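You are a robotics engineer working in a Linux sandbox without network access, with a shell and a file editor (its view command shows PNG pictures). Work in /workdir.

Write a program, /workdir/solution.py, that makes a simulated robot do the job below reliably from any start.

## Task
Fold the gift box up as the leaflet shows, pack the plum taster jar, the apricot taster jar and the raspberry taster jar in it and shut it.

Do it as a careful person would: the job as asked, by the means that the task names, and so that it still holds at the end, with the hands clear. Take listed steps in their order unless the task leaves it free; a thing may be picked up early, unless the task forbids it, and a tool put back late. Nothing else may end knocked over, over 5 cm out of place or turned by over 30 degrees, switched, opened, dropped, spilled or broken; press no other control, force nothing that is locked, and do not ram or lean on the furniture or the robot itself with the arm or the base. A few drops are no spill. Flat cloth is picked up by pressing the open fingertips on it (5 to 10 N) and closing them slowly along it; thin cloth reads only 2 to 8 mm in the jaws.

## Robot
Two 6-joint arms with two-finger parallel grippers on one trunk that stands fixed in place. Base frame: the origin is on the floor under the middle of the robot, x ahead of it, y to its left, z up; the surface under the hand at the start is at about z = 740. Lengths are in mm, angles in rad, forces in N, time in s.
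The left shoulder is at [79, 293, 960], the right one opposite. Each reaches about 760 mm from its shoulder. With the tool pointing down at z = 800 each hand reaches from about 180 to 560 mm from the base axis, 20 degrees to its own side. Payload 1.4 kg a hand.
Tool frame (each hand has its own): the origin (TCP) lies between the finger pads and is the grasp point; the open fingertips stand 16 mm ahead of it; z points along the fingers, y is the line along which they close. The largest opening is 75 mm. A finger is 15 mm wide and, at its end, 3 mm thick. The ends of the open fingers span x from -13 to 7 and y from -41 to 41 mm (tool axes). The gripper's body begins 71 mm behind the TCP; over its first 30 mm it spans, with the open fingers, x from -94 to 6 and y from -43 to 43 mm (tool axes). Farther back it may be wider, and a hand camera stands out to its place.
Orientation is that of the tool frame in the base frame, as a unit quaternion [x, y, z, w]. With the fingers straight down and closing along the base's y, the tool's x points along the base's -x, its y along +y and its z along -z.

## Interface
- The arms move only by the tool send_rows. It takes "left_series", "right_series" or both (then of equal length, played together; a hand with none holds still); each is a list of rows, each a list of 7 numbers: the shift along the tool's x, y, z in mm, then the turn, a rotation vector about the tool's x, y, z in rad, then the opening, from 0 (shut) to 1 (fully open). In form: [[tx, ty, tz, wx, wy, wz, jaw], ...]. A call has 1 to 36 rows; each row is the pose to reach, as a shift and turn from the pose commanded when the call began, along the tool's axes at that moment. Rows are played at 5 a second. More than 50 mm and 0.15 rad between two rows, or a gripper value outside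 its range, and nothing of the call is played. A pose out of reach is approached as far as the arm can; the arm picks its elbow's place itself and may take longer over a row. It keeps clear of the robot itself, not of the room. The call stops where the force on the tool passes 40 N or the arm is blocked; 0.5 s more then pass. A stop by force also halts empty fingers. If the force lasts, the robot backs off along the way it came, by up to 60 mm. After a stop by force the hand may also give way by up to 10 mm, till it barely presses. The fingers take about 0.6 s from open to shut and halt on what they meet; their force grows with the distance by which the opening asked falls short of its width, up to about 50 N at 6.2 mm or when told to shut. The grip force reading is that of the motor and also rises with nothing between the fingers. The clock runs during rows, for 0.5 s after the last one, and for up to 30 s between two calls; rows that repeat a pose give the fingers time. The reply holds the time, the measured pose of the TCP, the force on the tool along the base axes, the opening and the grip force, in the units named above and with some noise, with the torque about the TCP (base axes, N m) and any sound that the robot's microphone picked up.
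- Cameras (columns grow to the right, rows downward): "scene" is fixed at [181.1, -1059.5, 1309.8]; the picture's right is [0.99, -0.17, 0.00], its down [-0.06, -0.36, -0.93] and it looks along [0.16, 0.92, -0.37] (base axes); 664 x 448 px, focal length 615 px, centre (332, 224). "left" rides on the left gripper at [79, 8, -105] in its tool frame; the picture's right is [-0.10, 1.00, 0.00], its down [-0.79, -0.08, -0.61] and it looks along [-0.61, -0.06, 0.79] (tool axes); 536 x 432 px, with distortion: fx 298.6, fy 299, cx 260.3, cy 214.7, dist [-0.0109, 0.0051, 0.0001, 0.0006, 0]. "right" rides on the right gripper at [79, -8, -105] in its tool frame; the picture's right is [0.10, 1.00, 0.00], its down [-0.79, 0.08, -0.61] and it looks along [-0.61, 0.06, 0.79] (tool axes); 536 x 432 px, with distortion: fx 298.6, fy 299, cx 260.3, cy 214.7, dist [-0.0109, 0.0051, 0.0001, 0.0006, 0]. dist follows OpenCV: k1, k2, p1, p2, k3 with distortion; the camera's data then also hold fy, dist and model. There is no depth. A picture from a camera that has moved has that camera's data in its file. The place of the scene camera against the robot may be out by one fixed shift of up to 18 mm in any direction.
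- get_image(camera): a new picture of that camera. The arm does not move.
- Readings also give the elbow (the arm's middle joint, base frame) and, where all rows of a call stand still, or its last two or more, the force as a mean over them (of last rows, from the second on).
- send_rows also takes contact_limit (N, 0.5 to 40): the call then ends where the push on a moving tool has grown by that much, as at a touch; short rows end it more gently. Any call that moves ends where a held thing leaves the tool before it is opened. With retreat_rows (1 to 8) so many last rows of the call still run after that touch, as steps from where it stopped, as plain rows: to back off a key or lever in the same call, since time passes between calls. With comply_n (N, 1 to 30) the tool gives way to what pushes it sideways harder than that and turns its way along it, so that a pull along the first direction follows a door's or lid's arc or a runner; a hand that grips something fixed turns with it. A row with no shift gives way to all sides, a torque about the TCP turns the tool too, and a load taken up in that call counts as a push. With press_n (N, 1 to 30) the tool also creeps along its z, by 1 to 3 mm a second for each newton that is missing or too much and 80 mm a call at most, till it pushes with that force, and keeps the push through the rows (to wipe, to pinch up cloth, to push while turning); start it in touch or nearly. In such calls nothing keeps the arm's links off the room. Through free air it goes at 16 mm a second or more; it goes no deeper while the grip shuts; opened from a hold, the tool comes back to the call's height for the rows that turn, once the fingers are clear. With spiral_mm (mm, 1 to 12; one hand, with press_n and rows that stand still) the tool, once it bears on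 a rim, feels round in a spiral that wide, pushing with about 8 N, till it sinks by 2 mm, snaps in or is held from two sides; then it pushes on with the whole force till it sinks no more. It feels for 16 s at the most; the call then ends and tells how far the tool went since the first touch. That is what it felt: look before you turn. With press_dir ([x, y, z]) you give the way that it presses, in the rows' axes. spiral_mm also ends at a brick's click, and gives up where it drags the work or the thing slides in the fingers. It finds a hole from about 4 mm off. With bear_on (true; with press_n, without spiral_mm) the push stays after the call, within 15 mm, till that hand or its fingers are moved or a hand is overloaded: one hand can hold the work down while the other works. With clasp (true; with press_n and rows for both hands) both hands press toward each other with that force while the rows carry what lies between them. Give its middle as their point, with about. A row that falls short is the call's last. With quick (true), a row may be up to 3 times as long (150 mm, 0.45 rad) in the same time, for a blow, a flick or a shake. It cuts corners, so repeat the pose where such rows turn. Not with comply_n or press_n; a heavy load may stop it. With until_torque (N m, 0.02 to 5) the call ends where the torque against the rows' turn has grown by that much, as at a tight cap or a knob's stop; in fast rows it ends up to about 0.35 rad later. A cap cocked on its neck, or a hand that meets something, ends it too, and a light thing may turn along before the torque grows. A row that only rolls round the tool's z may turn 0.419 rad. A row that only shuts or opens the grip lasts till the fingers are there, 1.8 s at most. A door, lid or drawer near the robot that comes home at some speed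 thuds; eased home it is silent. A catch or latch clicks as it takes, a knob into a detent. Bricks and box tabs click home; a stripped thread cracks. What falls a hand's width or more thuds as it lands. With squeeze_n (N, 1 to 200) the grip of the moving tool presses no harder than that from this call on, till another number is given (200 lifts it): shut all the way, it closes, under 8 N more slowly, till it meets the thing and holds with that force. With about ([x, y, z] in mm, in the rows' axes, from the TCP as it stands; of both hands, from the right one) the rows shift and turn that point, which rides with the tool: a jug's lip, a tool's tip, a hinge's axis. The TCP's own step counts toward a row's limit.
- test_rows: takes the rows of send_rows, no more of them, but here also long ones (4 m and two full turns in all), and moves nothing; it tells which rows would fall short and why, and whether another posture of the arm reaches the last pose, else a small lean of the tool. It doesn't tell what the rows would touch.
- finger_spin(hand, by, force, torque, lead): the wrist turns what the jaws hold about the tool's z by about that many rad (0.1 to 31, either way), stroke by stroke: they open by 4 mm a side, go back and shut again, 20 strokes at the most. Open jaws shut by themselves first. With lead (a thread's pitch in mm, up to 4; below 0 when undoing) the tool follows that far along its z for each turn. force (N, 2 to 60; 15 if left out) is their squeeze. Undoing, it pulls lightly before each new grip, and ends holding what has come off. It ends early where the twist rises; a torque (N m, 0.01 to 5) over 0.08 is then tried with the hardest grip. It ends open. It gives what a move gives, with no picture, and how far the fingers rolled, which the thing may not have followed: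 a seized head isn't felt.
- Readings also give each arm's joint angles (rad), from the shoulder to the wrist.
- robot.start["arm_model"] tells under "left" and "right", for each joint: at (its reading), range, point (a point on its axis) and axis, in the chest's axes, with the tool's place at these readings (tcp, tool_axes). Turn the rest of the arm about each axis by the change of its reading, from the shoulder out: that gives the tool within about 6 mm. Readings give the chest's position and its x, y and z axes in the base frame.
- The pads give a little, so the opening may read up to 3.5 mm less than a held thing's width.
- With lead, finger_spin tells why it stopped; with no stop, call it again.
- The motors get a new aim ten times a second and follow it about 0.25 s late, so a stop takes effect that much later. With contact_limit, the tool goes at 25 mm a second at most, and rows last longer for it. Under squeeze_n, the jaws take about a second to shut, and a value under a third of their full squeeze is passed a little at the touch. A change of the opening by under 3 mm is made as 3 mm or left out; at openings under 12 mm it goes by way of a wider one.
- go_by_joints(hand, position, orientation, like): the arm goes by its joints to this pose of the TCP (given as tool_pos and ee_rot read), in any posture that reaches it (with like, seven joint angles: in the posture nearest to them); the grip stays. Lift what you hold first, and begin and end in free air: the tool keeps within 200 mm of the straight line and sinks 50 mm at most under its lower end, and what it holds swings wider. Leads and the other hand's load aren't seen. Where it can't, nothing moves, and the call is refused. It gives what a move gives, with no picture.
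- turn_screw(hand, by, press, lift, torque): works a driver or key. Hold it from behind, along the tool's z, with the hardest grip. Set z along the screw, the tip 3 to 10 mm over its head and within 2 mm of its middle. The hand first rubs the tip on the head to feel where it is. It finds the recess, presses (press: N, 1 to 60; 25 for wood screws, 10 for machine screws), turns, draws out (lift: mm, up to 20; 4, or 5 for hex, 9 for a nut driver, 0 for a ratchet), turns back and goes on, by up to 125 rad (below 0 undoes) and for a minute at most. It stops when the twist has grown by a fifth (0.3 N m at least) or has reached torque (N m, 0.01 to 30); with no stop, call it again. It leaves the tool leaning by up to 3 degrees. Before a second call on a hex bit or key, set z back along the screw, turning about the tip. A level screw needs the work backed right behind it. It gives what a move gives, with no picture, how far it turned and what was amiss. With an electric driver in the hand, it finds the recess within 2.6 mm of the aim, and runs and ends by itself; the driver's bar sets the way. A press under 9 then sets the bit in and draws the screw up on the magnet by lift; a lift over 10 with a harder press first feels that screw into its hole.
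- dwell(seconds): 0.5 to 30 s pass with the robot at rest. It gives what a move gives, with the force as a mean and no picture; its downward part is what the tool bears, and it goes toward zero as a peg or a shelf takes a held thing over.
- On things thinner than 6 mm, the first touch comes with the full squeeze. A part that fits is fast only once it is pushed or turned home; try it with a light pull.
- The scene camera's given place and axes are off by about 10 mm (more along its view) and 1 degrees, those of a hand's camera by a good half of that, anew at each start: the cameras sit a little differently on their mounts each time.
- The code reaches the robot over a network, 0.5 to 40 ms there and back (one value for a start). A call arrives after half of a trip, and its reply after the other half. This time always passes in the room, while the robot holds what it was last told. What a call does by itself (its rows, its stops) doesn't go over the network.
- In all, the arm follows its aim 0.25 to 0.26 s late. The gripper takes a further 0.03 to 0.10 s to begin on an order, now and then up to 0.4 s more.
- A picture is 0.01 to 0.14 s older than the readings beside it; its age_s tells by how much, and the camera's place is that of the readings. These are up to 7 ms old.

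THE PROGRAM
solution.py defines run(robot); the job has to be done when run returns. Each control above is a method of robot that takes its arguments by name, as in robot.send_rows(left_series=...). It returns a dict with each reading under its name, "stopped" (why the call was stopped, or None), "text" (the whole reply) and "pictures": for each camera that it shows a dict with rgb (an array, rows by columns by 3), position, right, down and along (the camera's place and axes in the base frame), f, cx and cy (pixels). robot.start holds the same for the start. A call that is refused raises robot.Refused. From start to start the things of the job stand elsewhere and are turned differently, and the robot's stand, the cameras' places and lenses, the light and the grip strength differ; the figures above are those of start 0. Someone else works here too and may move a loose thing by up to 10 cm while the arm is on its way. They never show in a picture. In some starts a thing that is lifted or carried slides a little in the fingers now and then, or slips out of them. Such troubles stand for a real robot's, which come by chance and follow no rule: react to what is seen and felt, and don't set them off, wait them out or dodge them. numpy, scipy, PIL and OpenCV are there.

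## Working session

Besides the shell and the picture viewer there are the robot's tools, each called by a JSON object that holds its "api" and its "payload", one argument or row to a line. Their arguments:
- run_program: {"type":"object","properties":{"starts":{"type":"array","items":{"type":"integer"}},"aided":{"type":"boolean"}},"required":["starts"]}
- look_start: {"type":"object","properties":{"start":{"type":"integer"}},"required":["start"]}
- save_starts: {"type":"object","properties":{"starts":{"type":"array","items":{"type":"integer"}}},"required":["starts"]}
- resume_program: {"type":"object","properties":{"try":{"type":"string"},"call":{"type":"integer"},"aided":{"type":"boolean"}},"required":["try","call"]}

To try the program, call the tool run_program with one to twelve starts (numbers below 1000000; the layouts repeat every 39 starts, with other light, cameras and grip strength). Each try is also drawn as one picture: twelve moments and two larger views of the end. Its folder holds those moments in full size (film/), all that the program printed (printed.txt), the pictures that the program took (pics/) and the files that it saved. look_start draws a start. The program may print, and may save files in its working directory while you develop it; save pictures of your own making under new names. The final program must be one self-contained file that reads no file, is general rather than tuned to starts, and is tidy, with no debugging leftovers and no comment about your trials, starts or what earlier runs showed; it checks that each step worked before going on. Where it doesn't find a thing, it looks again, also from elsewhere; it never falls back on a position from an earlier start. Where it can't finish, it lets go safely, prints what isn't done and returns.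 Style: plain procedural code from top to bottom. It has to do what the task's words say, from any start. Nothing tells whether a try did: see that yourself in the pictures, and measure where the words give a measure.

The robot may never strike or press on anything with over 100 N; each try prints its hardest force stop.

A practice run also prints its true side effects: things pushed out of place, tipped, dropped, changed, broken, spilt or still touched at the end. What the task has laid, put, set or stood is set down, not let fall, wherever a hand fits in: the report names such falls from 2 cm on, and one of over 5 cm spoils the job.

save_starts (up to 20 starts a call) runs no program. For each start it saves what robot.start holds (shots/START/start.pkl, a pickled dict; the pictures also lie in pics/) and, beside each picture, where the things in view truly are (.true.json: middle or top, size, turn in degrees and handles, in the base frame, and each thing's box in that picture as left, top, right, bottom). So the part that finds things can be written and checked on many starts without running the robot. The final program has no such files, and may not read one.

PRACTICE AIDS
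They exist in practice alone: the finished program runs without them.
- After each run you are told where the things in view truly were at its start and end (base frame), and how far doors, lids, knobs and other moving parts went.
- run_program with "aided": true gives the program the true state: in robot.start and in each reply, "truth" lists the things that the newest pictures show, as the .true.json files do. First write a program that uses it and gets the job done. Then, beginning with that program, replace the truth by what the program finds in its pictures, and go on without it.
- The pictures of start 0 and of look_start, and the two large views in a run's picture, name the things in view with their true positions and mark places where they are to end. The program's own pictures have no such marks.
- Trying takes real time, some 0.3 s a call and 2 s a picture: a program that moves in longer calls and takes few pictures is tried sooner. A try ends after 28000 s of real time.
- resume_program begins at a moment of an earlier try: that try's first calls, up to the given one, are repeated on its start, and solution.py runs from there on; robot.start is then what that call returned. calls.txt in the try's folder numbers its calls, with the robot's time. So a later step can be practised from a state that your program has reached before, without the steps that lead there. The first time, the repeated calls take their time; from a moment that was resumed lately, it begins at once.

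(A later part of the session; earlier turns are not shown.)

{"api": "run_program", "payload": {
  "starts": [31,32,33,34,35,36,37,38,27,0,19,20],
  "aided": true
}}

```text
start 31: the program ran to its end; ended at 837 s after 410 calls; force stops 0; side effects: none; picture: runs/080_start31/film.png
truly, at the start (base frame, mm): gift box middle [385.0, 101.0, 741.0], turned -124.0 degrees; plum taster jar middle [373.0, 407.0, 758.0], turned -47.0 degrees; gift box inside top [389.0, 98.0, 743.0], turned -124.0 degrees; apricot taster jar middle [270.0, 380.0, 758.0], turned 128.0 degrees; raspberry taster jar middle [385.0, -181.0, 758.0], turned -178.0 degrees; gift box right wall top middle [299.0, -30.0, 741.0], turned to 0.0 degrees (shut 90.0, open 0.0); gift box right inner wall middle [282.0, -55.0, 741.0], turned to 0.0 degrees (shut 90.0, open 0.0); gift box right outer wall middle [316.0, -4.0, 741.0], turned to -0.0 degrees (shut 90.0, open 0.0); gift box right front ear middle [253.0, 46.0, 741.0], turned to -0.0 degrees (shut 90.0, open 0.0); gift box right back ear middle [387.0, -42.0, 741.0], turned to 0.0 degrees (shut 90.0, open 0.0); gift box left front ear middle [384.0, 244.0, 741.0], turned to -0.0 degrees (shut 90.0, open 0.0); gift box front wall middle [318.0, 146.0, 741.0], turned to 0.0 degrees (shut 90.0, open 0.0); gift box right lid wing middle [461.0, -78.0, 741.0], turned to 0.0 degrees (shut 90.0, open 0.0); gift box back wall middle [453.0, 55.0, 741.0], turned to -0.0 degrees (shut 90.0, open 0.0); gift box left outer wall middle [455.0, 206.0, 741.0], turned to -0.0 degrees (shut 90.0, open 0.0); gift box left wall top middle [472.0, 231.0, 741.0], turned to 0.0 degrees (shut 90.0, open 0.0)
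truly, at the end (base frame, mm): gift box left wall top middle [439.0, 96.0, 796.0], turned to 93.8 degrees (shut 90.0, open 0.0); gift box right wall top middle [446.0, -95.0, 796.0], turned to 94.2 degrees (shut 90.0, open 0.0); gift box left outer wall middle [439.0, 99.0, 769.0], turned to 89.5 degrees (shut 90.0, open 0.0); gift box left inner wall middle [440.0, 92.0, 769.0], turned to 85.4 degrees (shut 90.0, open 0.0); gift box left lid wing middle [440.0, 88.0, 774.0], turned to 89.9 degrees (shut 90.0, open 0.0); gift box right outer wall middle [446.0, -98.0, 769.0], turned to 89.5 degrees (shut 90.0, open 0.0); gift box right inner wall middle [446.0, -91.0, 769.0], turned to 85.0 degrees (shut 90.0, open 0.0); gift box right lid wing middle [446.0, -86.0, 774.0], turned to 90.0 degrees (shut 90.0, open 0.0); gift box front wall middle [389.0, -1.0, 769.0], turned to 89.1 degrees (shut 90.0, open 0.0); gift box tuck flap middle [392.0, -1.0, 768.0], turned to 88.3 degrees (shut 90.0, open 0.0); gift box lid middle [443.0, 1.0, 794.0], turned to 91.2 degrees (shut 90.0, open 0.0); gift box back wall middle [496.0, 3.0, 769.0], turned to 91.3 degrees (shut 90.0, open 0.0)
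truly, parts that move: gift box right wall top turns from 90 (shut) to 0 (open) degrees: 0 at the start, 0 to 94.9 on the way, 94.2 at the end; gift box right inner wall turns from 90 (shut) to 0 (open) degrees: 0 at the start, 0 to 110.1 on the way, 85 at the end; gift box right outer wall turns from 90 (shut) to 0 (open) degrees: -0 at the start, -0.2 to 91 on the way, 89.5 at the end; gift box right front ear turns from 90 (shut) to 0 (open) degrees: -0 at the start, -27.2 to 168.6 on the way, 89.4 at the end; gift box right back ear turns from 90 (shut) to 0 (open) degrees: 0 at the start, -28 to 163.9 on the way, 89.5 at the end; gift box left front ear turns from 90 (shut) to 0 (open) degrees: -0 at the start, -27.2 to 168.1 on the way, 89.5 at the end; gift box front wall turns from 90 (shut) to 0 (open) degrees: 0 at the start, 0 to 148.8 on the way, 89.1 at the end; gift box right lid wing turns from 90 (shut) to 0 (open) degrees: 0 at the start, 0 to 172 on the way, 90 at the end

start 32: the program ran to its end; ended at 870 s after 448 calls; force stops 0; side effects: none; picture: runs/080_start32/film.png
truly, at the start (base frame, mm): gift box middle [355.0, 2.0, 741.0], turned -65.0 degrees; plum taster jar middle [387.0, 252.0, 758.0], turned -53.0 degrees; gift box inside top [358.0, 3.0, 743.0], turned -65.0 degrees; apricot taster jar middle [263.0, 243.0, 758.0], turned -23.0 degrees; raspberry taster jar middle [456.0, -250.0, 758.0], turned -106.0 degrees; gift box front wall middle [281.0, -33.0, 741.0], turned to 0.0 degrees (shut 90.0, open 0.0); gift box left back ear middle [377.0, 143.0, 741.0], turned to 0.0 degrees (shut 90.0, open 0.0); gift box left wall top middle [288.0, 144.0, 741.0], turned to 0.0 degrees (shut 90.0,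 open 0.0); gift box left inner wall middle [275.0, 171.0, 741.0], turned to 0.0 degrees (shut 90.0, open 0.0); gift box left outer wall middle [301.0, 116.0, 741.0], turned to -0.0 degrees (shut 90.0, open 0.0); gift box right front ear middle [333.0, -140.0, 741.0], turned to -0.0 degrees (shut 90.0, open 0.0); gift box left lid wing middle [456.0, 167.0, 741.0], turned to 0.0 degrees (shut 90.0, open 0.0); gift box right outer wall middle [408.0, -112.0, 741.0], turned to -0.0 degrees (shut 90.0, open 0.0); gift box left front ear middle [232.0, 75.0, 741.0], turned to -0.0 degrees (shut 90.0, open 0.0); gift box back wall middle [429.0, 36.0, 741.0], turned to -0.0 degrees (shut 90.0, open 0.0); gift box right wall top middle [421.0, -140.0, 741.0], turned to 0.0 degrees (shut 90.0, open 0.0)
truly, at the end (base frame, mm): gift box right wall top middle [441.0, -116.0, 796.0], turned to 93.9 degrees (shut 90.0, open 0.0); gift box right outer wall middle [441.0, -120.0, 769.0], turned to 89.5 degrees (shut 90.0, open 0.0); gift box right inner wall middle [441.0, -112.0, 769.0], turned to 85.4 degrees (shut 90.0, open 0.0); gift box right lid wing middle [441.0, -108.0, 774.0], turned to 90.1 degrees (shut 90.0, open 0.0); gift box left wall top middle [436.0, 74.0, 796.0], turned to 93.5 degrees (shut 90.0, open 0.0); gift box left outer wall middle [436.0, 77.0, 769.0], turned to 89.5 degrees (shut 90.0, open 0.0); gift box left inner wall middle [437.0, 70.0, 769.0], turned to 85.8 degrees (shut 90.0, open 0.0); gift box left lid wing middle [437.0, 66.0, 774.0], turned to 90.1 degrees (shut 90.0, open 0.0); gift box front wall middle [384.0, -22.0, 769.0], turned to 89.1 degrees (shut 90.0, open 0.0); gift box tuck flap middle [387.0, -22.0, 768.0], turned to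 88.3 degrees (shut 90.0, open 0.0); gift box lid middle [439.0, -21.0, 794.0], turned to 91.2 degrees (shut 90.0, open 0.0); gift box back wall middle [492.0, -20.0, 769.0], turned to 91.3 degrees (shut 90.0, open 0.0)
truly, parts that move: gift box front wall turns from 90 (shut) to 0 (open) degrees: 0 at the start, 0 to 147.1 on the way, 89.1 at the end; gift box left back ear turns from 90 (shut) to 0 (open) degrees: 0 at the start, -28.5 to 165.8 on the way, 89.5 at the end; gift box left wall top turns from 90 (shut) to 0 (open) degrees: 0 at the start, -0.1 to 99.1 on the way, 93.5 at the end; gift box left inner wall turns from 90 (shut) to 0 (open) degrees: 0 at the start, -0.1 to 109.9 on the way, 85.8 at the end; gift box left outer wall turns from 90 (shut) to 0 (open) degrees: -0 at the start, -0.2 to 90.4 on the way, 89.5 at the end; gift box right front ear turns from 90 (shut) to 0 (open) degrees: -0 at the start, -22.6 to 170.6 on the way, 89.5 at the end; gift box left lid wing turns from 90 (shut) to 0 (open) degrees: 0 at the start, 0 to 172 on the way, 90.1 at the end; gift box right outer wall turns from 90 (shut) to 0 (open) degrees: -0 at the start, -0.2 to 91.9 on the way, 89.5 at the end

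start 33: the program ran to its end; ended at 801 s after 396 calls; force stops 0; side effects: none; picture: runs/080_start33/film.png
truly, at the start (base frame, mm): gift box middle [394.0, -64.0, 741.0], turned -99.0 degrees; plum taster jar middle [253.0, 248.0, 758.0], turned -82.0 degrees; gift box inside top [398.0, -65.0, 743.0], turned -99.0 degrees; apricot taster jar middle [494.0, 197.0, 758.0], turned 114.0 degrees; raspberry taster jar middle [358.0, -406.0, 758.0], turned 41.0 degrees; gift box left front ear middle [333.0, 65.0, 741.0], turned to -0.0 degrees (shut 90.0, open 0.0); gift box right wall top middle [370.0, -220.0, 741.0], turned to 0.0 degrees (shut 90.0, open 0.0); gift box right inner wall middle [366.0, -249.0, 741.0], turned to 0.0 degrees (shut 90.0, open 0.0); gift box right outer wall middle [375.0, -189.0, 741.0], turned to -0.0 degrees (shut 90.0, open 0.0); gift box right front ear middle [297.0, -169.0, 741.0], turned to -0.0 degrees (shut 90.0, open 0.0); gift box left wall top middle [418.0, 91.0, 741.0], turned to 0.0 degrees (shut 90.0, open 0.0); gift box left outer wall middle [413.0, 60.0, 741.0], turned to -0.0 degrees (shut 90.0, open 0.0); gift box left inner wall middle [422.0, 121.0, 741.0], turned to 0.0 degrees (shut 90.0, open 0.0); gift box right back ear middle [455.0, -194.0, 741.0], turned to 0.0 degrees (shut 90.0, open 0.0); gift box front wall middle [314.0, -52.0, 741.0], turned to 0.0 degrees (shut 90.0, open 0.0); gift box left back ear middle [491.0, 41.0, 741.0], turned to 0.0 degrees (shut 90.0, open 0.0)
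truly, at the end (base frame, mm): gift box left wall top middle [433.0, 107.0, 796.0], turned to 93.7 degrees (shut 90.0, open 0.0); gift box left outer wall middle [433.0, 110.0, 769.0], turned to 89.5 degrees (shut 90.0, open 0.0); gift box right wall top middle [438.0, -84.0, 796.0], turned to 94.0 degrees (shut 90.0, open 0.0); gift box left inner wall middle [433.0, 103.0, 769.0], turned to 85.6 degrees (shut 90.0, open 0.0); gift box left lid wing middle [433.0, 98.0, 774.0], turned to 90.2 degrees (shut 90.0, open 0.0); gift box right outer wall middle [439.0, -87.0, 769.0], turned to 89.5 degrees (shut 90.0, open 0.0); gift box right inner wall middle [438.0, -80.0, 769.0], turned to 85.2 degrees (shut 90.0, open 0.0); gift box right lid wing middle [439.0, -75.0, 774.0], turned to 90.0 degrees (shut 90.0, open 0.0); gift box front wall middle [381.0, 10.0, 769.0], turned to 89.1 degrees (shut 90.0, open 0.0); gift box tuck flap middle [384.0, 10.0, 768.0], turned to 88.3 degrees (shut 90.0, open 0.0); gift box lid middle [436.0, 12.0, 794.0], turned to 91.2 degrees (shut 90.0, open 0.0); gift box back wall middle [489.0, 13.0, 769.0], turned to 91.3 degrees (shut 90.0, open 0.0)
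truly, parts that move: gift box left front ear turns from 90 (shut) to 0 (open) degrees: -0 at the start, -19.8 to 166.7 on the way, 89.5 at the end; gift box right wall top turns from 90 (shut) to 0 (open) degrees: 0 at the start, 0 to 94.5 on the way, 94 at the end; gift box right inner wall turns from 90 (shut) to 0 (open) degrees: 0 at the start, 0 to 111.3 on the way, 85.2 at the end; gift box right outer wall turns from 90 (shut) to 0 (open) degrees: -0 at the start, -0.2 to 92.4 on the way, 89.5 at the end; gift box right front ear turns from 90 (shut) to 0 (open) degrees: -0 at the start, -19.8 to 169.7 on the way, 89.4 at the end; gift box left wall top turns from 90 (shut) to 0 (open) degrees: 0 at the start, 0 to 98.8 on the way, 93.7 at the end; gift box left outer wall turns from 90 (shut) to 0 (open) degrees: -0 at the start, -0.2 to 90.4 on the way, 89.5 at the end; gift box left inner wall turns from 90 (shut) to 0 (open) degrees: 0 at the start, -0.1 to 110.6 on the way, 85.6 at the end

start 34: the program ran to its end; ended at 862 s after 429 calls; force stops 0; side effects: none; picture: runs/080_start34/film.png
truly, at the start (base frame, mm): gift box middle [370.0, 187.0, 741.0], turned -87.0 degrees; plum taster jar middle [364.0, 439.0, 758.0], turned -83.0 degrees; gift box inside top [374.0, 188.0, 743.0], turned -87.0 degrees; apricot taster jar middle [486.0, 360.0, 758.0], turned -28.0 degrees; raspberry taster jar middle [434.0, -131.0, 758.0], turned -72.0 degrees; gift box right front ear middle [295.0, 65.0, 741.0], turned to -0.0 degrees (shut 90.0, open 0.0); gift box right inner wall middle [378.0, 0.0, 741.0], turned to 0.0 degrees (shut 90.0, open 0.0); gift box right wall top middle [377.0, 31.0, 741.0], turned to 0.0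 degrees (shut 90.0, open 0.0); gift box right outer wall middle [376.0, 62.0, 741.0], turned to -0.0 degrees (shut 90.0, open 0.0); gift box front wall middle [289.0, 184.0, 741.0], turned to 0.0 degrees (shut 90.0, open 0.0); gift box right back ear middle [455.0, 73.0, 741.0], turned to 0.0 degrees (shut 90.0, open 0.0); gift box left inner wall middle [361.0, 374.0, 741.0], turned to 0.0 degrees (shut 90.0, open 0.0); gift box left wall top middle [363.0, 344.0, 741.0], turned to 0.0 degrees (shut 90.0, open 0.0); gift box left front ear middle [284.0, 302.0, 741.0], turned to -0.0 degrees (shut 90.0, open 0.0); gift box left outer wall middle [364.0, 313.0, 741.0], turned to -0.0 degrees (shut 90.0, open 0.0); gift box left back ear middle [444.0, 310.0, 741.0], turned to 0.0 degrees (shut 90.0, open 0.0)
truly, at the end (base frame, mm): gift box right wall top middle [429.0, -131.0, 796.0], turned to 94.0 degrees (shut 90.0, open 0.0); gift box right outer wall middle [429.0, -135.0, 769.0], turned to 89.5 degrees (shut 90.0, open 0.0); gift box right lid wing middle [429.0, -123.0, 774.0], turned to 90.0 degrees (shut 90.0, open 0.0); gift box right inner wall middle [429.0, -127.0, 769.0], turned to 85.3 degrees (shut 90.0, open 0.0); gift box left wall top middle [427.0, 59.0, 796.0], turned to 93.6 degrees (shut 90.0, open 0.0); gift box left outer wall middle [427.0, 63.0, 769.0], turned to 89.5 degrees (shut 90.0, open 0.0); gift box front wall middle [374.0, -37.0, 769.0], turned to 89.1 degrees (shut 90.0, open 0.0); gift box tuck flap middle [377.0, -37.0, 768.0], turned to 88.4 degrees (shut 90.0, open 0.0); gift box left inner wall middle [427.0, 55.0, 769.0], turned to 85.7 degrees (shut 90.0, open 0.0); gift box left lid wing middle [428.0, 51.0, 774.0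], turned to 89.9 degrees (shut 90.0, open 0.0); gift box lid middle [428.0, -36.0, 794.0], turned to 91.2 degrees (shut 90.0, open 0.0); gift box back wall middle [481.0, -35.0, 769.0], turned to 91.3 degrees (shut 90.0, open 0.0)
truly, parts that move: gift box right front ear turns from 90 (shut) to 0 (open) degrees: -0 at the start, -17.3 to 168.3 on the way, 89.4 at the end; gift box right inner wall turns from 90 (shut) to 0 (open) degrees: 0 at the start, 0 to 110.3 on the way, 85.3 at the end; gift box right wall top turns from 90 (shut) to 0 (open) degrees: 0 at the start, -0.3 to 94.9 on the way, 94 at the end; gift box right outer wall turns from 90 (shut) to 0 (open) degrees: -0 at the start, -0.2 to 90.9 on the way, 89.5 at the end; gift box front wall turns from 90 (shut) to 0 (open) degrees: 0 at the start, 0 to 144.7 on the way, 89.1 at the end; gift box right back ear turns from 90 (shut) to 0 (open) degrees: 0 at the start, -26.7 to 163.6 on the way, 89.5 at the end; gift box left inner wall turns from 90 (shut) to 0 (open) degrees: 0 at the start, 0 to 109 on the way, 85.7 at the end; gift box left wall top turns from 90 (shut) to 0 (open) degrees: 0 at the start, 0 to 99 on the way, 93.6 at the end

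start 35: the program ran to its end; ended at 830 s after 409 calls; force stops 0; side effects: none; picture: runs/080_start35/film.png
truly, at the start (base frame, mm): gift box middle [475.0, -43.0, 741.0], turned 123.0 degrees; plum taster jar middle [412.0, 280.0, 758.0], turned 123.0 degrees; gift box inside top [472.0, -45.0, 743.0], turned 123.0 degrees; apricot taster jar middle [545.0, 277.0, 758.0], turned 175.0 degrees; raspberry taster jar middle [400.0, -353.0, 758.0], turned 153.0 degrees; gift box lid middle [339.0, -130.0, 741.0], turned to -0.0 degrees (shut 90.0, open 0.0); gift box tuck flap middle [275.0, -172.0, 741.0], turned to -0.0 degrees (shut 90.0, open 0.0); gift box right lid wing middle [280.0, -41.0, 741.0], turned to 0.0 degrees (shut 90.0, open 0.0); gift box back wall middle [406.0, -87.0, 741.0], turned to -0.0 degrees (shut 90.0, open 0.0); gift box left lid wing middle [396.0, -221.0, 741.0], turned to 0.0 degrees (shut 90.0, open 0.0); gift box right back ear middle [343.0, 13.0, 741.0], turned to 0.0 degrees (shut 90.0, open 0.0); gift box left back ear middle [472.0, -186.0, 741.0], turned to 0.0 degrees (shut 90.0, open 0.0); gift box right outer wall middle [407.0, 63.0, 741.0], turned to -0.0 degrees (shut 90.0, open 0.0); gift box right wall top middle [390.0, 89.0, 741.0], turned to 0.0 degrees (shut 90.0, open 0.0); gift box left outer wall middle [543.0, -149.0, 741.0], turned to -0.0 degrees (shut 90.0, open 0.0); gift box right inner wall middle [374.0, 114.0, 741.0], turned to 0.0 degrees (shut 90.0, open 0.0)
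truly, at the end (base frame, mm): gift box left wall top middle [445.0, 102.0, 796.0], turned to 93.5 degrees (shut 90.0, open 0.0); gift box left outer wall middle [445.0, 105.0, 769.0], turned to 89.5 degrees (shut 90.0, open 0.0); gift box right wall top middle [450.0, -88.0, 796.0], turned to 93.6 degrees (shut 90.0, open 0.0); gift box left inner wall middle [445.0, 98.0, 769.0], turned to 85.8 degrees (shut 90.0, open 0.0); gift box left lid wing middle [446.0, 94.0, 774.0], turned to 90.1 degrees (shut 90.0, open 0.0); gift box right outer wall middle [450.0, -92.0, 769.0], turned to 89.5 degrees (shut 90.0, open 0.0); gift box right inner wall middle [450.0, -85.0, 769.0], turned to 85.6 degrees (shut 90.0, open 0.0); gift box right lid wing middle [450.0, -80.0, 774.0], turned to 89.9 degrees (shut 90.0, open 0.0); gift box front wall middle [393.0, 5.0, 769.0], turned to 89.1 degrees (shut 90.0, open 0.0); gift box tuck flap middle [396.0, 5.0, 768.0], turned to 88.3 degrees (shut 90.0, open 0.0); gift box lid middle [448.0, 7.0, 794.0], turned to 91.2 degrees (shut 90.0, open 0.0); gift box back wall middle [501.0, 8.0, 769.0], turned to 91.3 degrees (shut 90.0, open 0.0)
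truly, parts that move: gift box lid turns from 90 (shut) to 0 (open) degrees: -0 at the start, -6.2 to 91.2 on the way, 91.2 at the end; gift box tuck flap turns from 90 (shut) to 0 (open) degrees: -0 at the start, -0 to 129.2 on the way, 88.3 at the end; gift box right lid wing turns from 90 (shut) to 0 (open) degrees: 0 at the start, 0 to 172 on the way, 89.9 at the end; gift box back wall turns from 90 (shut) to 0 (open) degrees: -0 at the start, -0 to 149.7 on the way, 91.3 at the end; gift box left lid wing turns from 90 (shut) to 0 (open) degrees: 0 at the start, 0 to 172 on the way, 90.1 at the end; gift box right back ear turns from 90 (shut) to 0 (open) degrees: 0 at the start, -28.5 to 163.1 on the way, 89.5 at the end; gift box left back ear turns from 90 (shut) to 0 (open) degrees: 0 at the start, -28.5 to 164.1 on the way, 89.5 at the end; gift box right outer wall turns from 90 (shut) to 0 (open) degrees: -0 at the start, -0.2 to 92.2 on the way, 89.5 at the end

start 36: the program ran to its end; ended at 837 s after 415 calls; force stops 0; side effects: none; picture: runs/080_start36/film.png
truly, at the start (base frame, mm): gift box middle [497.0, 72.0, 741.0], turned -179.0 degrees; plum taster jar middle [380.0, 319.0, 758.0], turned -141.0 degrees; gift box inside top [497.0, 68.0, 743.0], turned -179.0 degrees; apricot taster jar middle [539.0, 273.0, 758.0], turned 61.0 degrees; raspberry taster jar middle [374.0, -215.0, 758.0], turned -77.0 degrees; gift box right lid wing middle [392.0, -92.0, 741.0], turned to 0.0 degrees (shut 90.0, open 0.0); gift box right back ear middle [380.0, -10.0, 741.0], turned to 0.0 degrees (shut 90.0, open 0.0); gift box right front ear middle [378.0, 150.0, 741.0], turned to -0.0 degrees (shut 90.0, open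 0.0); gift box right inner wall middle [310.0, 69.0, 741.0], turned to -0.0 degrees (shut 90.0, open 0.0); gift box right wall top middle [340.0, 70.0, 741.0], turned to -0.0 degrees (shut 90.0, open 0.0); gift box right outer wall middle [371.0, 70.0, 741.0], turned to -0.0 degrees (shut 90.0, open 0.0); gift box lid middle [499.0, -90.0, 741.0], turned to -0.0 degrees (shut 90.0, open 0.0); gift box back wall middle [498.0, -10.0, 741.0], turned to -0.0 degrees (shut 90.0, open 0.0); gift box tuck flap middle [500.0, -166.0, 741.0], turned to -0.0 degrees (shut 90.0, open 0.0); gift box front wall middle [496.0, 153.0, 741.0], turned to 0.0 degrees (shut 90.0, open 0.0); gift box left lid wing middle [606.0, -89.0, 741.0], turned to 0.0 degrees (shut 90.0, open 0.0)
truly, at the end (base frame, mm): gift box right wall top middle [449.0, -104.0, 796.0], turned to 94.0 degrees (shut 90.0, open 0.0); gift box left wall top middle [444.0, 86.0, 796.0], turned to 93.5 degrees (shut 90.0, open 0.0); gift box right outer wall middle [449.0, -108.0, 769.0], turned to 89.5 degrees (shut 90.0, open 0.0); gift box right inner wall middle [449.0, -100.0, 769.0], turned to 85.2 degrees (shut 90.0, open 0.0); gift box right lid wing middle [449.0, -96.0, 774.0], turned to 89.9 degrees (shut 90.0, open 0.0); gift box left outer wall middle [444.0, 89.0, 769.0], turned to 89.5 degrees (shut 90.0, open 0.0); gift box left inner wall middle [444.0, 82.0, 769.0], turned to 85.7 degrees (shut 90.0, open 0.0); gift box left lid wing middle [444.0, 78.0, 774.0], turned to 89.7 degrees (shut 90.0, open 0.0); gift box front wall middle [392.0, -11.0, 769.0], turned to 89.1 degrees (shut 90.0, open 0.0); gift box tuck flap middle [395.0, -11.0, 768.0], turned to 88.4 degrees (shut 90.0, open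 0.0); gift box lid middle [447.0, -9.0, 794.0], turned to 91.2 degrees (shut 90.0, open 0.0); gift box back wall middle [500.0, -8.0, 769.0], turned to 91.3 degrees (shut 90.0, open 0.0)
truly, parts that move: gift box right lid wing turns from 90 (shut) to 0 (open) degrees: 0 at the start, 0 to 172 on the way, 89.9 at the end; gift box right back ear turns from 90 (shut) to 0 (open) degrees: 0 at the start, -28.2 to 165.3 on the way, 89.5 at the end; gift box right front ear turns from 90 (shut) to 0 (open) degrees: -0 at the start, -19.3 to 171.9 on the way, 89.4 at the end; gift box right inner wall turns from 90 (shut) to 0 (open) degrees: -0 at the start, -0 to 111.1 on the way, 85.2 at the end; gift box right wall top turns from 90 (shut) to 0 (open) degrees: -0 at the start, -0 to 95 on the way, 94 at the end; gift box right outer wall turns from 90 (shut) to 0 (open) degrees: -0 at the start, -0.1 to 92.1 on the way, 89.5 at the end; gift box lid turns from 90 (shut) to 0 (open) degrees: -0 at the start, -6 to 91.2 on the way, 91.2 at the end; gift box back wall turns from 90 (shut) to 0 (open) degrees: -0 at the start, -0 to 149.7 on the way, 91.3 at the end

start 37: the program ran to its end; ended at 812 s after 400 calls; force stops 0; side effects: none; picture: runs/080_start37/film.png
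truly, at the start (base frame, mm): gift box middle [342.0, 42.0, 741.0], turned -11.0 degrees; plum taster jar middle [379.0, 389.0, 758.0], turned 116.0 degrees; gift box inside top [343.0, 46.0, 743.0], turned -11.0 degrees; apricot taster jar middle [299.0, 341.0, 758.0], turned -156.0 degrees; raspberry taster jar middle [309.0, -150.0, 758.0], turned 60.0 degrees; gift box front wall middle [326.0, -38.0, 741.0], turned to 0.0 degrees (shut 90.0, open 0.0); gift box left front ear middle [210.0, -14.0, 741.0], turned to -0.0 degrees (shut 90.0, open 0.0); gift box left outer wall middle [218.0, 66.0, 741.0], turned to -0.0 degrees (shut 90.0, open 0.0); gift box left wall top middle [188.0, 72.0, 741.0], turned to -0.0 degrees (shut 90.0, open 0.0); gift box left inner wall middle [158.0, 78.0, 741.0], turned to -0.0 degrees (shut 90.0, open 0.0); gift box left lid wing middle [268.0, 222.0, 741.0], turned to 0.0 degrees (shut 90.0, open 0.0); gift box left back ear middle [241.0, 143.0, 741.0], turned to 0.0 degrees (shut 90.0, open 0.0); gift box back wall middle [357.0, 122.0, 741.0], turned to -0.0 degrees (shut 90.0, open 0.0); gift box lid middle [373.0, 201.0, 741.0], turned to -0.0 degrees (shut 90.0, open 0.0); gift box tuck flap middle [387.0, 276.0, 741.0], turned to -0.0 degrees (shut 90.0, open 0.0); gift box right front ear middle [443.0, -59.0, 741.0], turned to -0.0 degrees (shut 90.0, open 0.0)
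truly, at the end (base frame, mm): gift box middle [436.0, -32.0, 741.0], turned -89.0 degrees; gift box right wall top middle [438.0, -127.0, 796.0], turned to 93.3 degrees (shut 90.0, open 0.0); gift box right outer wall middle [438.0, -130.0, 769.0], turned to 89.5 degrees (shut 90.0, open 0.0); gift box right inner wall middle [438.0, -123.0, 769.0], turned to 85.9 degrees (shut 90.0, open 0.0); gift box right lid wing middle [438.0, -119.0, 774.0], turned to 89.8 degrees (shut 90.0, open 0.0); gift box left wall top middle [434.0, 64.0, 796.0], turned to 93.4 degrees (shut 90.0, open 0.0); gift box left outer wall middle [434.0, 67.0, 769.0], turned to 89.5 degrees (shut 90.0, open 0.0); gift box left inner wall middle [435.0, 60.0, 769.0], turned to 85.8 degrees (shut 90.0, open 0.0); gift box front wall middle [382.0, -32.0, 769.0], turned to 89.1 degrees (shut 90.0, open 0.0); gift box left lid wing middle [435.0, 55.0, 774.0], turned to 90.0 degrees (shut 90.0, open 0.0); gift box tuck flap middle [385.0, -32.0, 768.0], turned to 88.3 degrees (shut 90.0, open 0.0); gift box lid middle [436.0, -32.0, 794.0], turned to 91.2 degrees (shut 90.0, open 0.0); gift box back wall middle [489.0, -31.0, 769.0], turned to 91.3 degrees (shut 90.0, open 0.0)
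truly, parts that move: gift box front wall turns from 90 (shut) to 0 (open) degrees: 0 at the start, 0 to 147.2 on the way, 89.1 at the end; gift box left front ear turns from 90 (shut) to 0 (open) degrees: -0 at the start, -22.9 to 166.4 on the way, 89.5 at the end; gift box left outer wall turns from 90 (shut) to 0 (open) degrees: -0 at the start, -0.2 to 90.4 on the way, 89.5 at the end; gift box left wall top turns from 90 (shut) to 0 (open) degrees: -0 at the start, -0 to 98.8 on the way, 93.4 at the end; gift box left inner wall turns from 90 (shut) to 0 (open) degrees: -0 at the start, -0 to 110.3 on the way, 85.8 at the end; gift box left lid wing turns from 90 (shut) to 0 (open) degrees: 0 at the start, 0 to 172 on the way, 90 at the end; gift box left back ear turns from 90 (shut) to 0 (open) degrees: 0 at the start, -29.5 to 165.8 on the way, 89.5 at the end; gift box back wall turns from 90 (shut) to 0 (open) degrees: -0 at the start, -0 to 150 on the way, 91.3 at the end

start 38: the program ran to its end; ended at 842 s after 412 calls; force stops 0; side effects: none; picture: runs/080_start38/film.png
truly, at the start (base frame, mm): gift box middle [487.0, -99.0, 741.0], turned 58.0 degrees; plum taster jar middle [382.0, 175.0, 758.0], turned -84.0 degrees; gift box inside top [484.0, -96.0, 743.0], turned 58.0 degrees; apricot taster jar middle [366.0, 306.0, 758.0], turned -77.0 degrees; raspberry taster jar middle [463.0, -377.0, 758.0], turned -103.0 degrees; gift box left back ear middle [356.0, -157.0, 741.0], turned to 0.0 degrees (shut 90.0, open 0.0); gift box left outer wall middle [421.0, -206.0, 741.0], turned to -0.0 degrees (shut 90.0, open 0.0); gift box left wall top middle [404.0, -232.0, 741.0], turned to 0.0 degrees (shut 90.0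, open 0.0); gift box left inner wall middle [388.0, -258.0, 741.0], turned to 0.0 degrees (shut 90.0, open 0.0); gift box left lid wing middle [293.0, -104.0, 741.0], turned to 0.0 degrees (shut 90.0, open 0.0); gift box tuck flap middle [285.0, 27.0, 741.0], turned to -0.0 degrees (shut 90.0, open 0.0); gift box right lid wing middle [406.0, 78.0, 741.0], turned to 0.0 degrees (shut 90.0, open 0.0); gift box back wall middle [418.0, -55.0, 741.0], turned to -0.0 degrees (shut 90.0, open 0.0); gift box lid middle [350.0, -13.0, 741.0], turned to -0.0 degrees (shut 90.0, open 0.0); gift box left front ear middle [493.0, -241.0, 741.0], turned to -0.0 degrees (shut 90.0, open 0.0); gift box right back ear middle [481.0, 44.0, 741.0], turned to 0.0 degrees (shut 90.0, open 0.0)
truly, at the end (base frame, mm): gift box right wall top middle [453.0, -123.0, 796.0], turned to 93.9 degrees (shut 90.0, open 0.0); gift box right outer wall middle [453.0, -127.0, 769.0], turned to 89.5 degrees (shut 90.0, open 0.0); gift box right inner wall middle [452.0, -119.0, 769.0], turned to 85.3 degrees (shut 90.0, open 0.0); gift box left wall top middle [442.0, 67.0, 796.0], turned to 93.6 degrees (shut 90.0, open 0.0); gift box left outer wall middle [442.0, 70.0, 769.0], turned to 89.5 degrees (shut 90.0, open 0.0); gift box left inner wall middle [442.0, 63.0, 769.0], turned to 85.7 degrees (shut 90.0, open 0.0); gift box left lid wing middle [443.0, 59.0, 774.0], turned to 89.9 degrees (shut 90.0, open 0.0); gift box front wall middle [393.0, -31.0, 769.0], turned to 89.1 degrees (shut 90.0, open 0.0); gift box tuck flap middle [396.0, -31.0, 768.0], turned to 88.4 degrees (shut 90.0, open 0.0); gift box lid middle [448.0, -28.0, 794.0], turned to 91.2 degrees (shut 90.0, open 0.0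); gift box back wall middle [501.0, -25.0, 769.0], turned to 91.4 degrees (shut 90.0, open 0.0)
truly, parts that move: gift box left back ear turns from 90 (shut) to 0 (open) degrees: 0 at the start, -29.6 to 166.2 on the way, 89.5 at the end; gift box left outer wall turns from 90 (shut) to 0 (open) degrees: -0 at the start, -0.2 to 90.3 on the way, 89.5 at the end; gift box left wall top turns from 90 (shut) to 0 (open) degrees: 0 at the start, 0 to 98.8 on the way, 93.6 at the end; gift box left inner wall turns from 90 (shut) to 0 (open) degrees: 0 at the start, 0 to 107.3 on the way, 85.7 at the end; gift box left lid wing turns from 90 (shut) to 0 (open) degrees: 0 at the start, 0 to 172 on the way, 89.9 at the end; gift box tuck flap turns from 90 (shut) to 0 (open) degrees: -0 at the start, -0 to 126.5 on the way, 88.4 at the end; gift box right lid wing turns from 90 (shut) to 0 (open) degrees: 0 at the start, 0 to 172 on the way, 90 at the end; gift box back wall turns from 90 (shut) to 0 (open) degrees: -0 at the start, -0.1 to 150 on the way, 91.4 at the end

start 27: the program ran to its end; ended at 837 s after 407 calls; force stops 0; side effects: none; picture: runs/080_start27/film.png
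truly, at the start (base frame, mm): gift box middle [315.0, 80.0, 741.0], turned -85.0 degrees; plum taster jar middle [324.0, 496.0, 758.0], turned 167.0 degrees; gift box inside top [319.0, 81.0, 743.0], turned -85.0 degrees; apricot taster jar middle [528.0, 341.0, 758.0], turned 146.0 degrees; raspberry taster jar middle [429.0, -124.0, 758.0], turned 122.0 degrees; gift box right front ear middle [245.0, -44.0, 741.0], turned to -0.0 degrees (shut 90.0, open 0.0); gift box left inner wall middle [299.0, 267.0, 741.0], turned to 0.0 degrees (shut 90.0, open 0.0); gift box right outer wall middle [325.0, -45.0, 741.0], turned to -0.0 degrees (shut 90.0, open 0.0); gift box left wall top middle [302.0, 237.0, 741.0], turned to 0.0 degrees (shut 90.0, open 0.0); gift box right wall top middle [328.0, -76.0, 741.0], turned to 0.0 degrees (shut 90.0, open 0.0); gift box front wall middle [234.0, 74.0, 741.0], turned to 0.0 degrees (shut 90.0, open 0.0); gift box left outer wall middle [304.0, 206.0, 741.0], turned to -0.0 degrees (shut 90.0, open 0.0); gift box right inner wall middle [330.0, -106.0, 741.0], turned to 0.0 degrees (shut 90.0, open 0.0); gift box left front ear middle [225.0, 192.0, 741.0], turned to -0.0 degrees (shut 90.0, open 0.0); gift box right back ear middle [404.0, -31.0, 741.0], turned to 0.0 degrees (shut 90.0, open 0.0); gift box back wall middle [396.0, 87.0, 741.0], turned to -0.0 degrees (shut 90.0, open 0.0)
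truly, at the end (base frame, mm): gift box middle [440.0, -29.0, 741.0], turned -89.0 degrees; gift box right wall top middle [443.0, -125.0, 796.0], turned to 93.4 degrees (shut 90.0, open 0.0); gift box right outer wall middle [443.0, -128.0, 769.0], turned to 89.5 degrees (shut 90.0, open 0.0); gift box right lid wing middle [443.0, -117.0, 774.0], turned to 89.6 degrees (shut 90.0, open 0.0); gift box right inner wall middle [443.0, -121.0, 769.0], turned to 85.8 degrees (shut 90.0, open 0.0); gift box left wall top middle [438.0, 66.0, 796.0], turned to 93.5 degrees (shut 90.0, open 0.0); gift box left outer wall middle [438.0, 69.0, 769.0], turned to 89.5 degrees (shut 90.0, open 0.0); gift box front wall middle [386.0, -31.0, 769.0], turned to 89.1 degrees (shut 90.0, open 0.0); gift box tuck flap middle [389.0, -31.0, 768.0], turned to 88.4 degrees (shut 90.0, open 0.0); gift box left inner wall middle [438.0, 62.0, 769.0], turned to 85.7 degrees (shut 90.0, open 0.0); gift box left lid wing middle [439.0, 58.0, 774.0], turned to 89.8 degrees (shut 90.0, open 0.0); gift box lid middle [441.0, -29.0, 794.0], turned to 91.2 degrees (shut 90.0, open 0.0); gift box back wall middle [494.0, -28.0, 769.0], turned to 91.4 degrees (shut 90.0, open 0.0)
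truly, parts that move: gift box right front ear turns from 90 (shut) to 0 (open) degrees: -0 at the start, -23.4 to 168 on the way, 89.4 at the end; gift box left inner wall turns from 90 (shut) to 0 (open) degrees: 0 at the start, -0.1 to 110.9 on the way, 85.7 at the end; gift box right outer wall turns from 90 (shut) to 0 (open) degrees: -0 at the start, -0.2 to 91.4 on the way, 89.5 at the end; gift box left wall top turns from 90 (shut) to 0 (open) degrees: 0 at the start, -0.1 to 99 on the way, 93.5 at the end; gift box right wall top turns from 90 (shut) to 0 (open) degrees: 0 at the start, 0 to 95 on the way, 93.4 at the end; gift box front wall turns from 90 (shut) to 0 (open) degrees: 0 at the start, 0 to 147.4 on the way, 89.1 at the end; gift box left outer wall turns from 90 (shut) to 0 (open) degrees: -0 at the start, -0.2 to 90.3 on the way, 89.5 at the end; gift box right inner wall turns from 90 (shut) to 0 (open) degrees: 0 at the start, -0.1 to 111.4 on the way, 85.8 at the end

start 0: the program ran to its end; ended at 848 s after 417 calls; force stops 0; side effects: none; picture: runs/080_start0/film.png
truly, at the start (base frame, mm): gift box middle [316.0, -24.0, 741.0], turned -96.0 degrees; plum taster jar middle [383.0, 301.0, 758.0], turned 151.0 degrees; gift box inside top [320.0, -24.0, 743.0], turned -96.0 degrees; apricot taster jar middle [292.0, 261.0, 758.0], turned 42.0 degrees; raspberry taster jar middle [445.0, -259.0, 758.0], turned -2.0 degrees; gift box left inner wall middle [336.0, 163.0, 741.0], turned to 0.0 degrees (shut 90.0, open 0.0); gift box left wall top middle [333.0, 132.0, 741.0], turned to 0.0 degrees (shut 90.0, open 0.0); gift box right outer wall middle [303.0, -149.0, 741.0], turned to -0.0 degrees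 (shut 90.0, open 0.0); gift box left outer wall middle [330.0, 102.0, 741.0], turned to -0.0 degrees (shut 90.0, open 0.0); gift box back wall middle [397.0, -32.0, 741.0], turned to -0.0 degrees (shut 90.0, open 0.0); gift box right back ear middle [383.0, -150.0, 741.0], turned to 0.0 degrees (shut 90.0, open 0.0); gift box right wall top middle [299.0, -179.0, 741.0], turned to 0.0 degrees (shut 90.0, open 0.0); gift box left back ear middle [409.0, 86.0, 741.0], turned to 0.0 degrees (shut 90.0, open 0.0); gift box front wall middle [235.0, -15.0, 741.0], turned to 0.0 degrees (shut 90.0, open 0.0); gift box right front ear middle [224.0, -133.0, 741.0], turned to -0.0 degrees (shut 90.0, open 0.0); gift box right inner wall middle [296.0, -210.0, 741.0], turned to 0.0 degrees (shut 90.0, open 0.0)
truly, at the end (base frame, mm): gift box left wall top middle [441.0, 111.0, 796.0], turned to 94.5 degrees (shut 90.0, open 0.0); gift box left outer wall middle [441.0, 114.0, 769.0], turned to 89.5 degrees (shut 90.0, open 0.0); gift box left lid wing middle [442.0, 102.0, 774.0], turned to 90.0 degrees (shut 90.0, open 0.0); gift box right wall top middle [447.0, -80.0, 796.0], turned to 93.3 degrees (shut 90.0, open 0.0); gift box right outer wall middle [447.0, -83.0, 769.0], turned to 89.5 degrees (shut 90.0, open 0.0); gift box right inner wall middle [447.0, -76.0, 769.0], turned to 86.0 degrees (shut 90.0, open 0.0); gift box right lid wing middle [447.0, -72.0, 774.0], turned to 90.2 degrees (shut 90.0, open 0.0); gift box front wall middle [390.0, 14.0, 769.0], turned to 89.1 degrees (shut 90.0, open 0.0); gift box tuck flap middle [393.0, 14.0, 768.0], turned to 88.4 degrees (shut 90.0, open 0.0); gift box lid middle [444.0, 15.0, 794.0], turned to 91.2 degrees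 (shut 90.0, open 0.0); gift box back wall middle [497.0, 17.0, 769.0], turned to 91.4 degrees (shut 90.0, open 0.0)
truly, parts that move: gift box left inner wall turns from 90 (shut) to 0 (open) degrees: 0 at the start, -0.1 to 107.1 on the way, 84.8 at the end; gift box left wall top turns from 90 (shut) to 0 (open) degrees: 0 at the start, 0 to 99.1 on the way, 94.5 at the end; gift box right outer wall turns from 90 (shut) to 0 (open) degrees: -0 at the start, -0.2 to 90.9 on the way, 89.5 at the end; gift box left outer wall turns from 90 (shut) to 0 (open) degrees: -0 at the start, -0.2 to 90.4 on the way, 89.5 at the end; gift box back wall turns from 90 (shut) to 0 (open) degrees: -0 at the start, -0.1 to 150.1 on the way, 91.4 at the end; gift box right back ear turns from 90 (shut) to 0 (open) degrees: 0 at the start, -29.8 to 163.3 on the way, 89.5 at the end; gift box right wall top turns from 90 (shut) to 0 (open) degrees: 0 at the start, 0 to 95 on the way, 93.3 at the end; gift box left back ear turns from 90 (shut) to 0 (open) degrees: 0 at the start, -29.8 to 163.6 on the way, 89.5 at the end

start 19: the program ran to its end; ended at 908 s after 446 calls; force stops 1, the hardest at 40 N; side effects: none; picture: runs/080_start19/film.png
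truly, at the start (base frame, mm): gift box middle [471.0, 159.0, 741.0], turned -104.0 degrees; plum taster jar middle [439.0, 356.0, 758.0], turned 5.0 degrees; gift box inside top [475.0, 158.0, 743.0], turned -104.0 degrees; apricot taster jar middle [630.0, 378.0, 758.0], turned -137.0 degrees; raspberry taster jar middle [529.0, -187.0, 758.0], turned 27.0 degrees; gift box right front ear middle [364.0, 64.0, 741.0], turned to -0.0 degrees (shut 90.0, open 0.0); gift box right inner wall middle [425.0, -23.0, 741.0], turned to 0.0 degrees (shut 90.0, open 0.0); gift box right wall top middle [432.0, 7.0, 741.0], turned to 0.0 degrees (shut 90.0, open 0.0); gift box right outer wall middle [440.0, 36.0, 741.0], turned to -0.0 degrees (shut 90.0, open 0.0); gift box left front ear middle [423.0, 293.0, 741.0], turned to -0.0 degrees (shut 90.0, open 0.0); gift box front wall middle [393.0, 179.0, 741.0], turned to 0.0 degrees (shut 90.0, open 0.0); gift box right back ear middle [519.0, 24.0, 741.0], turned to 0.0 degrees (shut 90.0, open 0.0); gift box left outer wall middle [503.0, 281.0, 741.0], turned to -0.0 degrees (shut 90.0, open 0.0); gift box left wall top middle [510.0, 310.0, 741.0], turned to 0.0 degrees (shut 90.0, open 0.0); gift box left inner wall middle [518.0, 340.0, 741.0], turned to 0.0 degrees (shut 90.0, open 0.0); gift box back wall middle [550.0, 138.0, 741.0], turned to -0.0 degrees (shut 90.0, open 0.0)
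truly, at the end (base frame, mm): gift box left wall top middle [422.0, 97.0, 796.0], turned to 94.4 degrees (shut 90.0, open 0.0); gift box right wall top middle [429.0, -93.0, 796.0], turned to 93.2 degrees (shut 90.0, open 0.0); gift box left outer wall middle [422.0, 100.0, 769.0], turned to 89.5 degrees (shut 90.0, open 0.0); gift box left inner wall middle [422.0, 93.0, 769.0], turned to 84.8 degrees (shut 90.0, open 0.0); gift box left lid wing middle [423.0, 89.0, 774.0], turned to 89.7 degrees (shut 90.0, open 0.0); gift box right outer wall middle [429.0, -97.0, 769.0], turned to 89.5 degrees (shut 90.0, open 0.0); gift box right inner wall middle [429.0, -89.0, 769.0], turned to 86.0 degrees (shut 90.0, open 0.0); gift box right lid wing middle [429.0, -85.0, 774.0], turned to 88.9 degrees (shut 90.0, open 0.0); gift box front wall middle [371.0, 0.0, 769.0], turned to 89.1 degrees (shut 90.0, open 0.0); gift box tuck flap middle [374.0, 0.0, 768.0], turned to 88.4 degrees (shut 90.0, open 0.0); gift box lid middle [426.0, 2.0, 794.0], turned to 91.2 degrees (shut 90.0, open 0.0); gift box back wall middle [479.0, 4.0, 769.0], turned to 91.3 degrees (shut 90.0, open 0.0)
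truly, parts that move: gift box right front ear turns from 90 (shut) to 0 (open) degrees: -0 at the start, -11.8 to 165.4 on the way, 89.4 at the end; gift box right inner wall turns from 90 (shut) to 0 (open) degrees: 0 at the start, 0 to 111.1 on the way, 86 at the end; gift box right wall top turns from 90 (shut) to 0 (open) degrees: 0 at the start, 0 to 95 on the way, 93.2 at the end; gift box right outer wall turns from 90 (shut) to 0 (open) degrees: -0 at the start, -0.3 to 90.9 on the way, 89.5 at the end; gift box left front ear turns from 90 (shut) to 0 (open) degrees: -0 at the start, -11.8 to 165.2 on the way, 89.5 at the end; gift box front wall turns from 90 (shut) to 0 (open) degrees: 0 at the start, 0 to 141 on the way, 89.1 at the end; gift box right back ear turns from 90 (shut) to 0 (open) degrees: 0 at the start, -41.7 to 164.9 on the way, 89.5 at the end; gift box left outer wall turns from 90 (shut) to 0 (open) degrees: -0 at the start, -0.2 to 90.3 on the way, 89.5 at the end

start 20: the program ran to its end; ended at 822 s after 407 calls; force stops 1, the hardest at 40 N; side effects: none; picture: runs/080_start20/film.png
truly, at the start (base frame, mm): gift box middle [502.0, -102.0, 742.0], turned 105.0 degrees; plum taster jar middle [320.0, 6.0, 758.0], turned 160.0 degrees; gift box inside top [498.0, -103.0, 743.0], turned 105.0 degrees; apricot taster jar middle [312.0, 215.0, 758.0], turned -13.0 degrees; raspberry taster jar middle [486.0, -422.0, 758.0], turned -144.0 degrees; gift box left lid wing middle [373.0, -248.0, 742.0], turned to 0.0 degrees (shut 90.0, open 0.0); gift box right lid wing middle [317.0, -41.0, 742.0], turned to -0.0 degrees (shut 90.0, open 0.0); gift box left back ear middle [456.0, -237.0, 742.0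], turned to 0.0 degrees (shut 90.0, open 0.0); gift box lid middle [346.0, -144.0, 742.0], turned to -0.0 degrees (shut 90.0, open 0.0); gift box right back ear middle [393.0, -9.0, 742.0], turned to -0.0 degrees (shut 90.0, open 0.0); gift box tuck flap middle [272.0, -164.0, 742.0], turned to 0.0 degrees (shut 90.0, open 0.0); gift box back wall middle [423.0, -123.0, 742.0], turned to 0.0 degrees (shut 90.0, open 0.0); gift box right inner wall middle [453.0, 79.0, 742.0], turned to 0.0 degrees (shut 90.0, open 0.0); gift box right wall top middle [461.0, 49.0, 742.0], turned to -0.0 degrees (shut 90.0, open 0.0); gift box left outer wall middle [535.0, -224.0, 742.0], turned to -0.0 degrees (shut 90.0, open 0.0); gift box left wall top middle [543.0, -253.0, 742.0], turned to 0.0 degrees (shut 90.0, open 0.0)
truly, at the end (base frame, mm): gift box left wall top middle [448.0, 111.0, 796.0], turned to 94.3 degrees (shut 90.0, open 0.0); gift box left outer wall middle [448.0, 114.0, 769.0], turned to 89.5 degrees (shut 90.0, open 0.0); gift box right wall top middle [442.0, -79.0, 796.0], turned to 93.0 degrees (shut 90.0, open 0.0); gift box left inner wall middle [448.0, 107.0, 769.0], turned to 84.9 degrees (shut 90.0, open 0.0); gift box left lid wing middle [448.0, 103.0, 774.0], turned to 90.0 degrees (shut 90.0, open 0.0); gift box right outer wall middle [442.0, -82.0, 769.0], turned to 89.5 degrees (shut 90.0, open 0.0); gift box right inner wall middle [442.0, -75.0, 769.0], turned to 86.2 degrees (shut 90.0, open 0.0); gift box right lid wing middle [443.0, -71.0, 774.0], turned to 89.9 degrees (shut 90.0, open 0.0); gift box front wall middle [391.0, 18.0, 769.0], turned to 89.1 degrees (shut 90.0, open 0.0); gift box tuck flap middle [394.0, 18.0,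 768.0], turned to 88.4 degrees (shut 90.0, open 0.0); gift box lid middle [445.0, 16.0, 794.0], turned to 91.2 degrees (shut 90.0, open 0.0); gift box back wall middle [498.0, 14.0, 769.0], turned to 91.3 degrees (shut 90.0, open 0.0)
truly, parts that move: gift box left lid wing turns from 90 (shut) to 0 (open) degrees: 0 at the start, 0 to 172 on the way, 90 at the end; gift box right lid wing turns from 90 (shut) to 0 (open) degrees: -0 at the start, -0 to 172 on the way, 89.9 at the end; gift box left back ear turns from 90 (shut) to 0 (open) degrees: 0 at the start, -29.3 to 161.2 on the way, 89.5 at the end; gift box lid turns from 90 (shut) to 0 (open) degrees: -0 at the start, -6.2 to 91.2 on the way, 91.2 at the end; gift box right back ear turns from 90 (shut) to 0 (open) degrees: -0 at the start, -29.3 to 162.7 on the way, 89.5 at the end; gift box tuck flap turns from 90 (shut) to 0 (open) degrees: 0 at the start, 0 to 128.6 on the way, 88.4 at the end; gift box back wall turns from 90 (shut) to 0 (open) degrees: 0 at the start, -0.1 to 150 on the way, 91.3 at the end; gift box right inner wall turns from 90 (shut) to 0 (open) degrees: 0 at the start, 0 to 111.1 on the way, 86.2 at the end
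```

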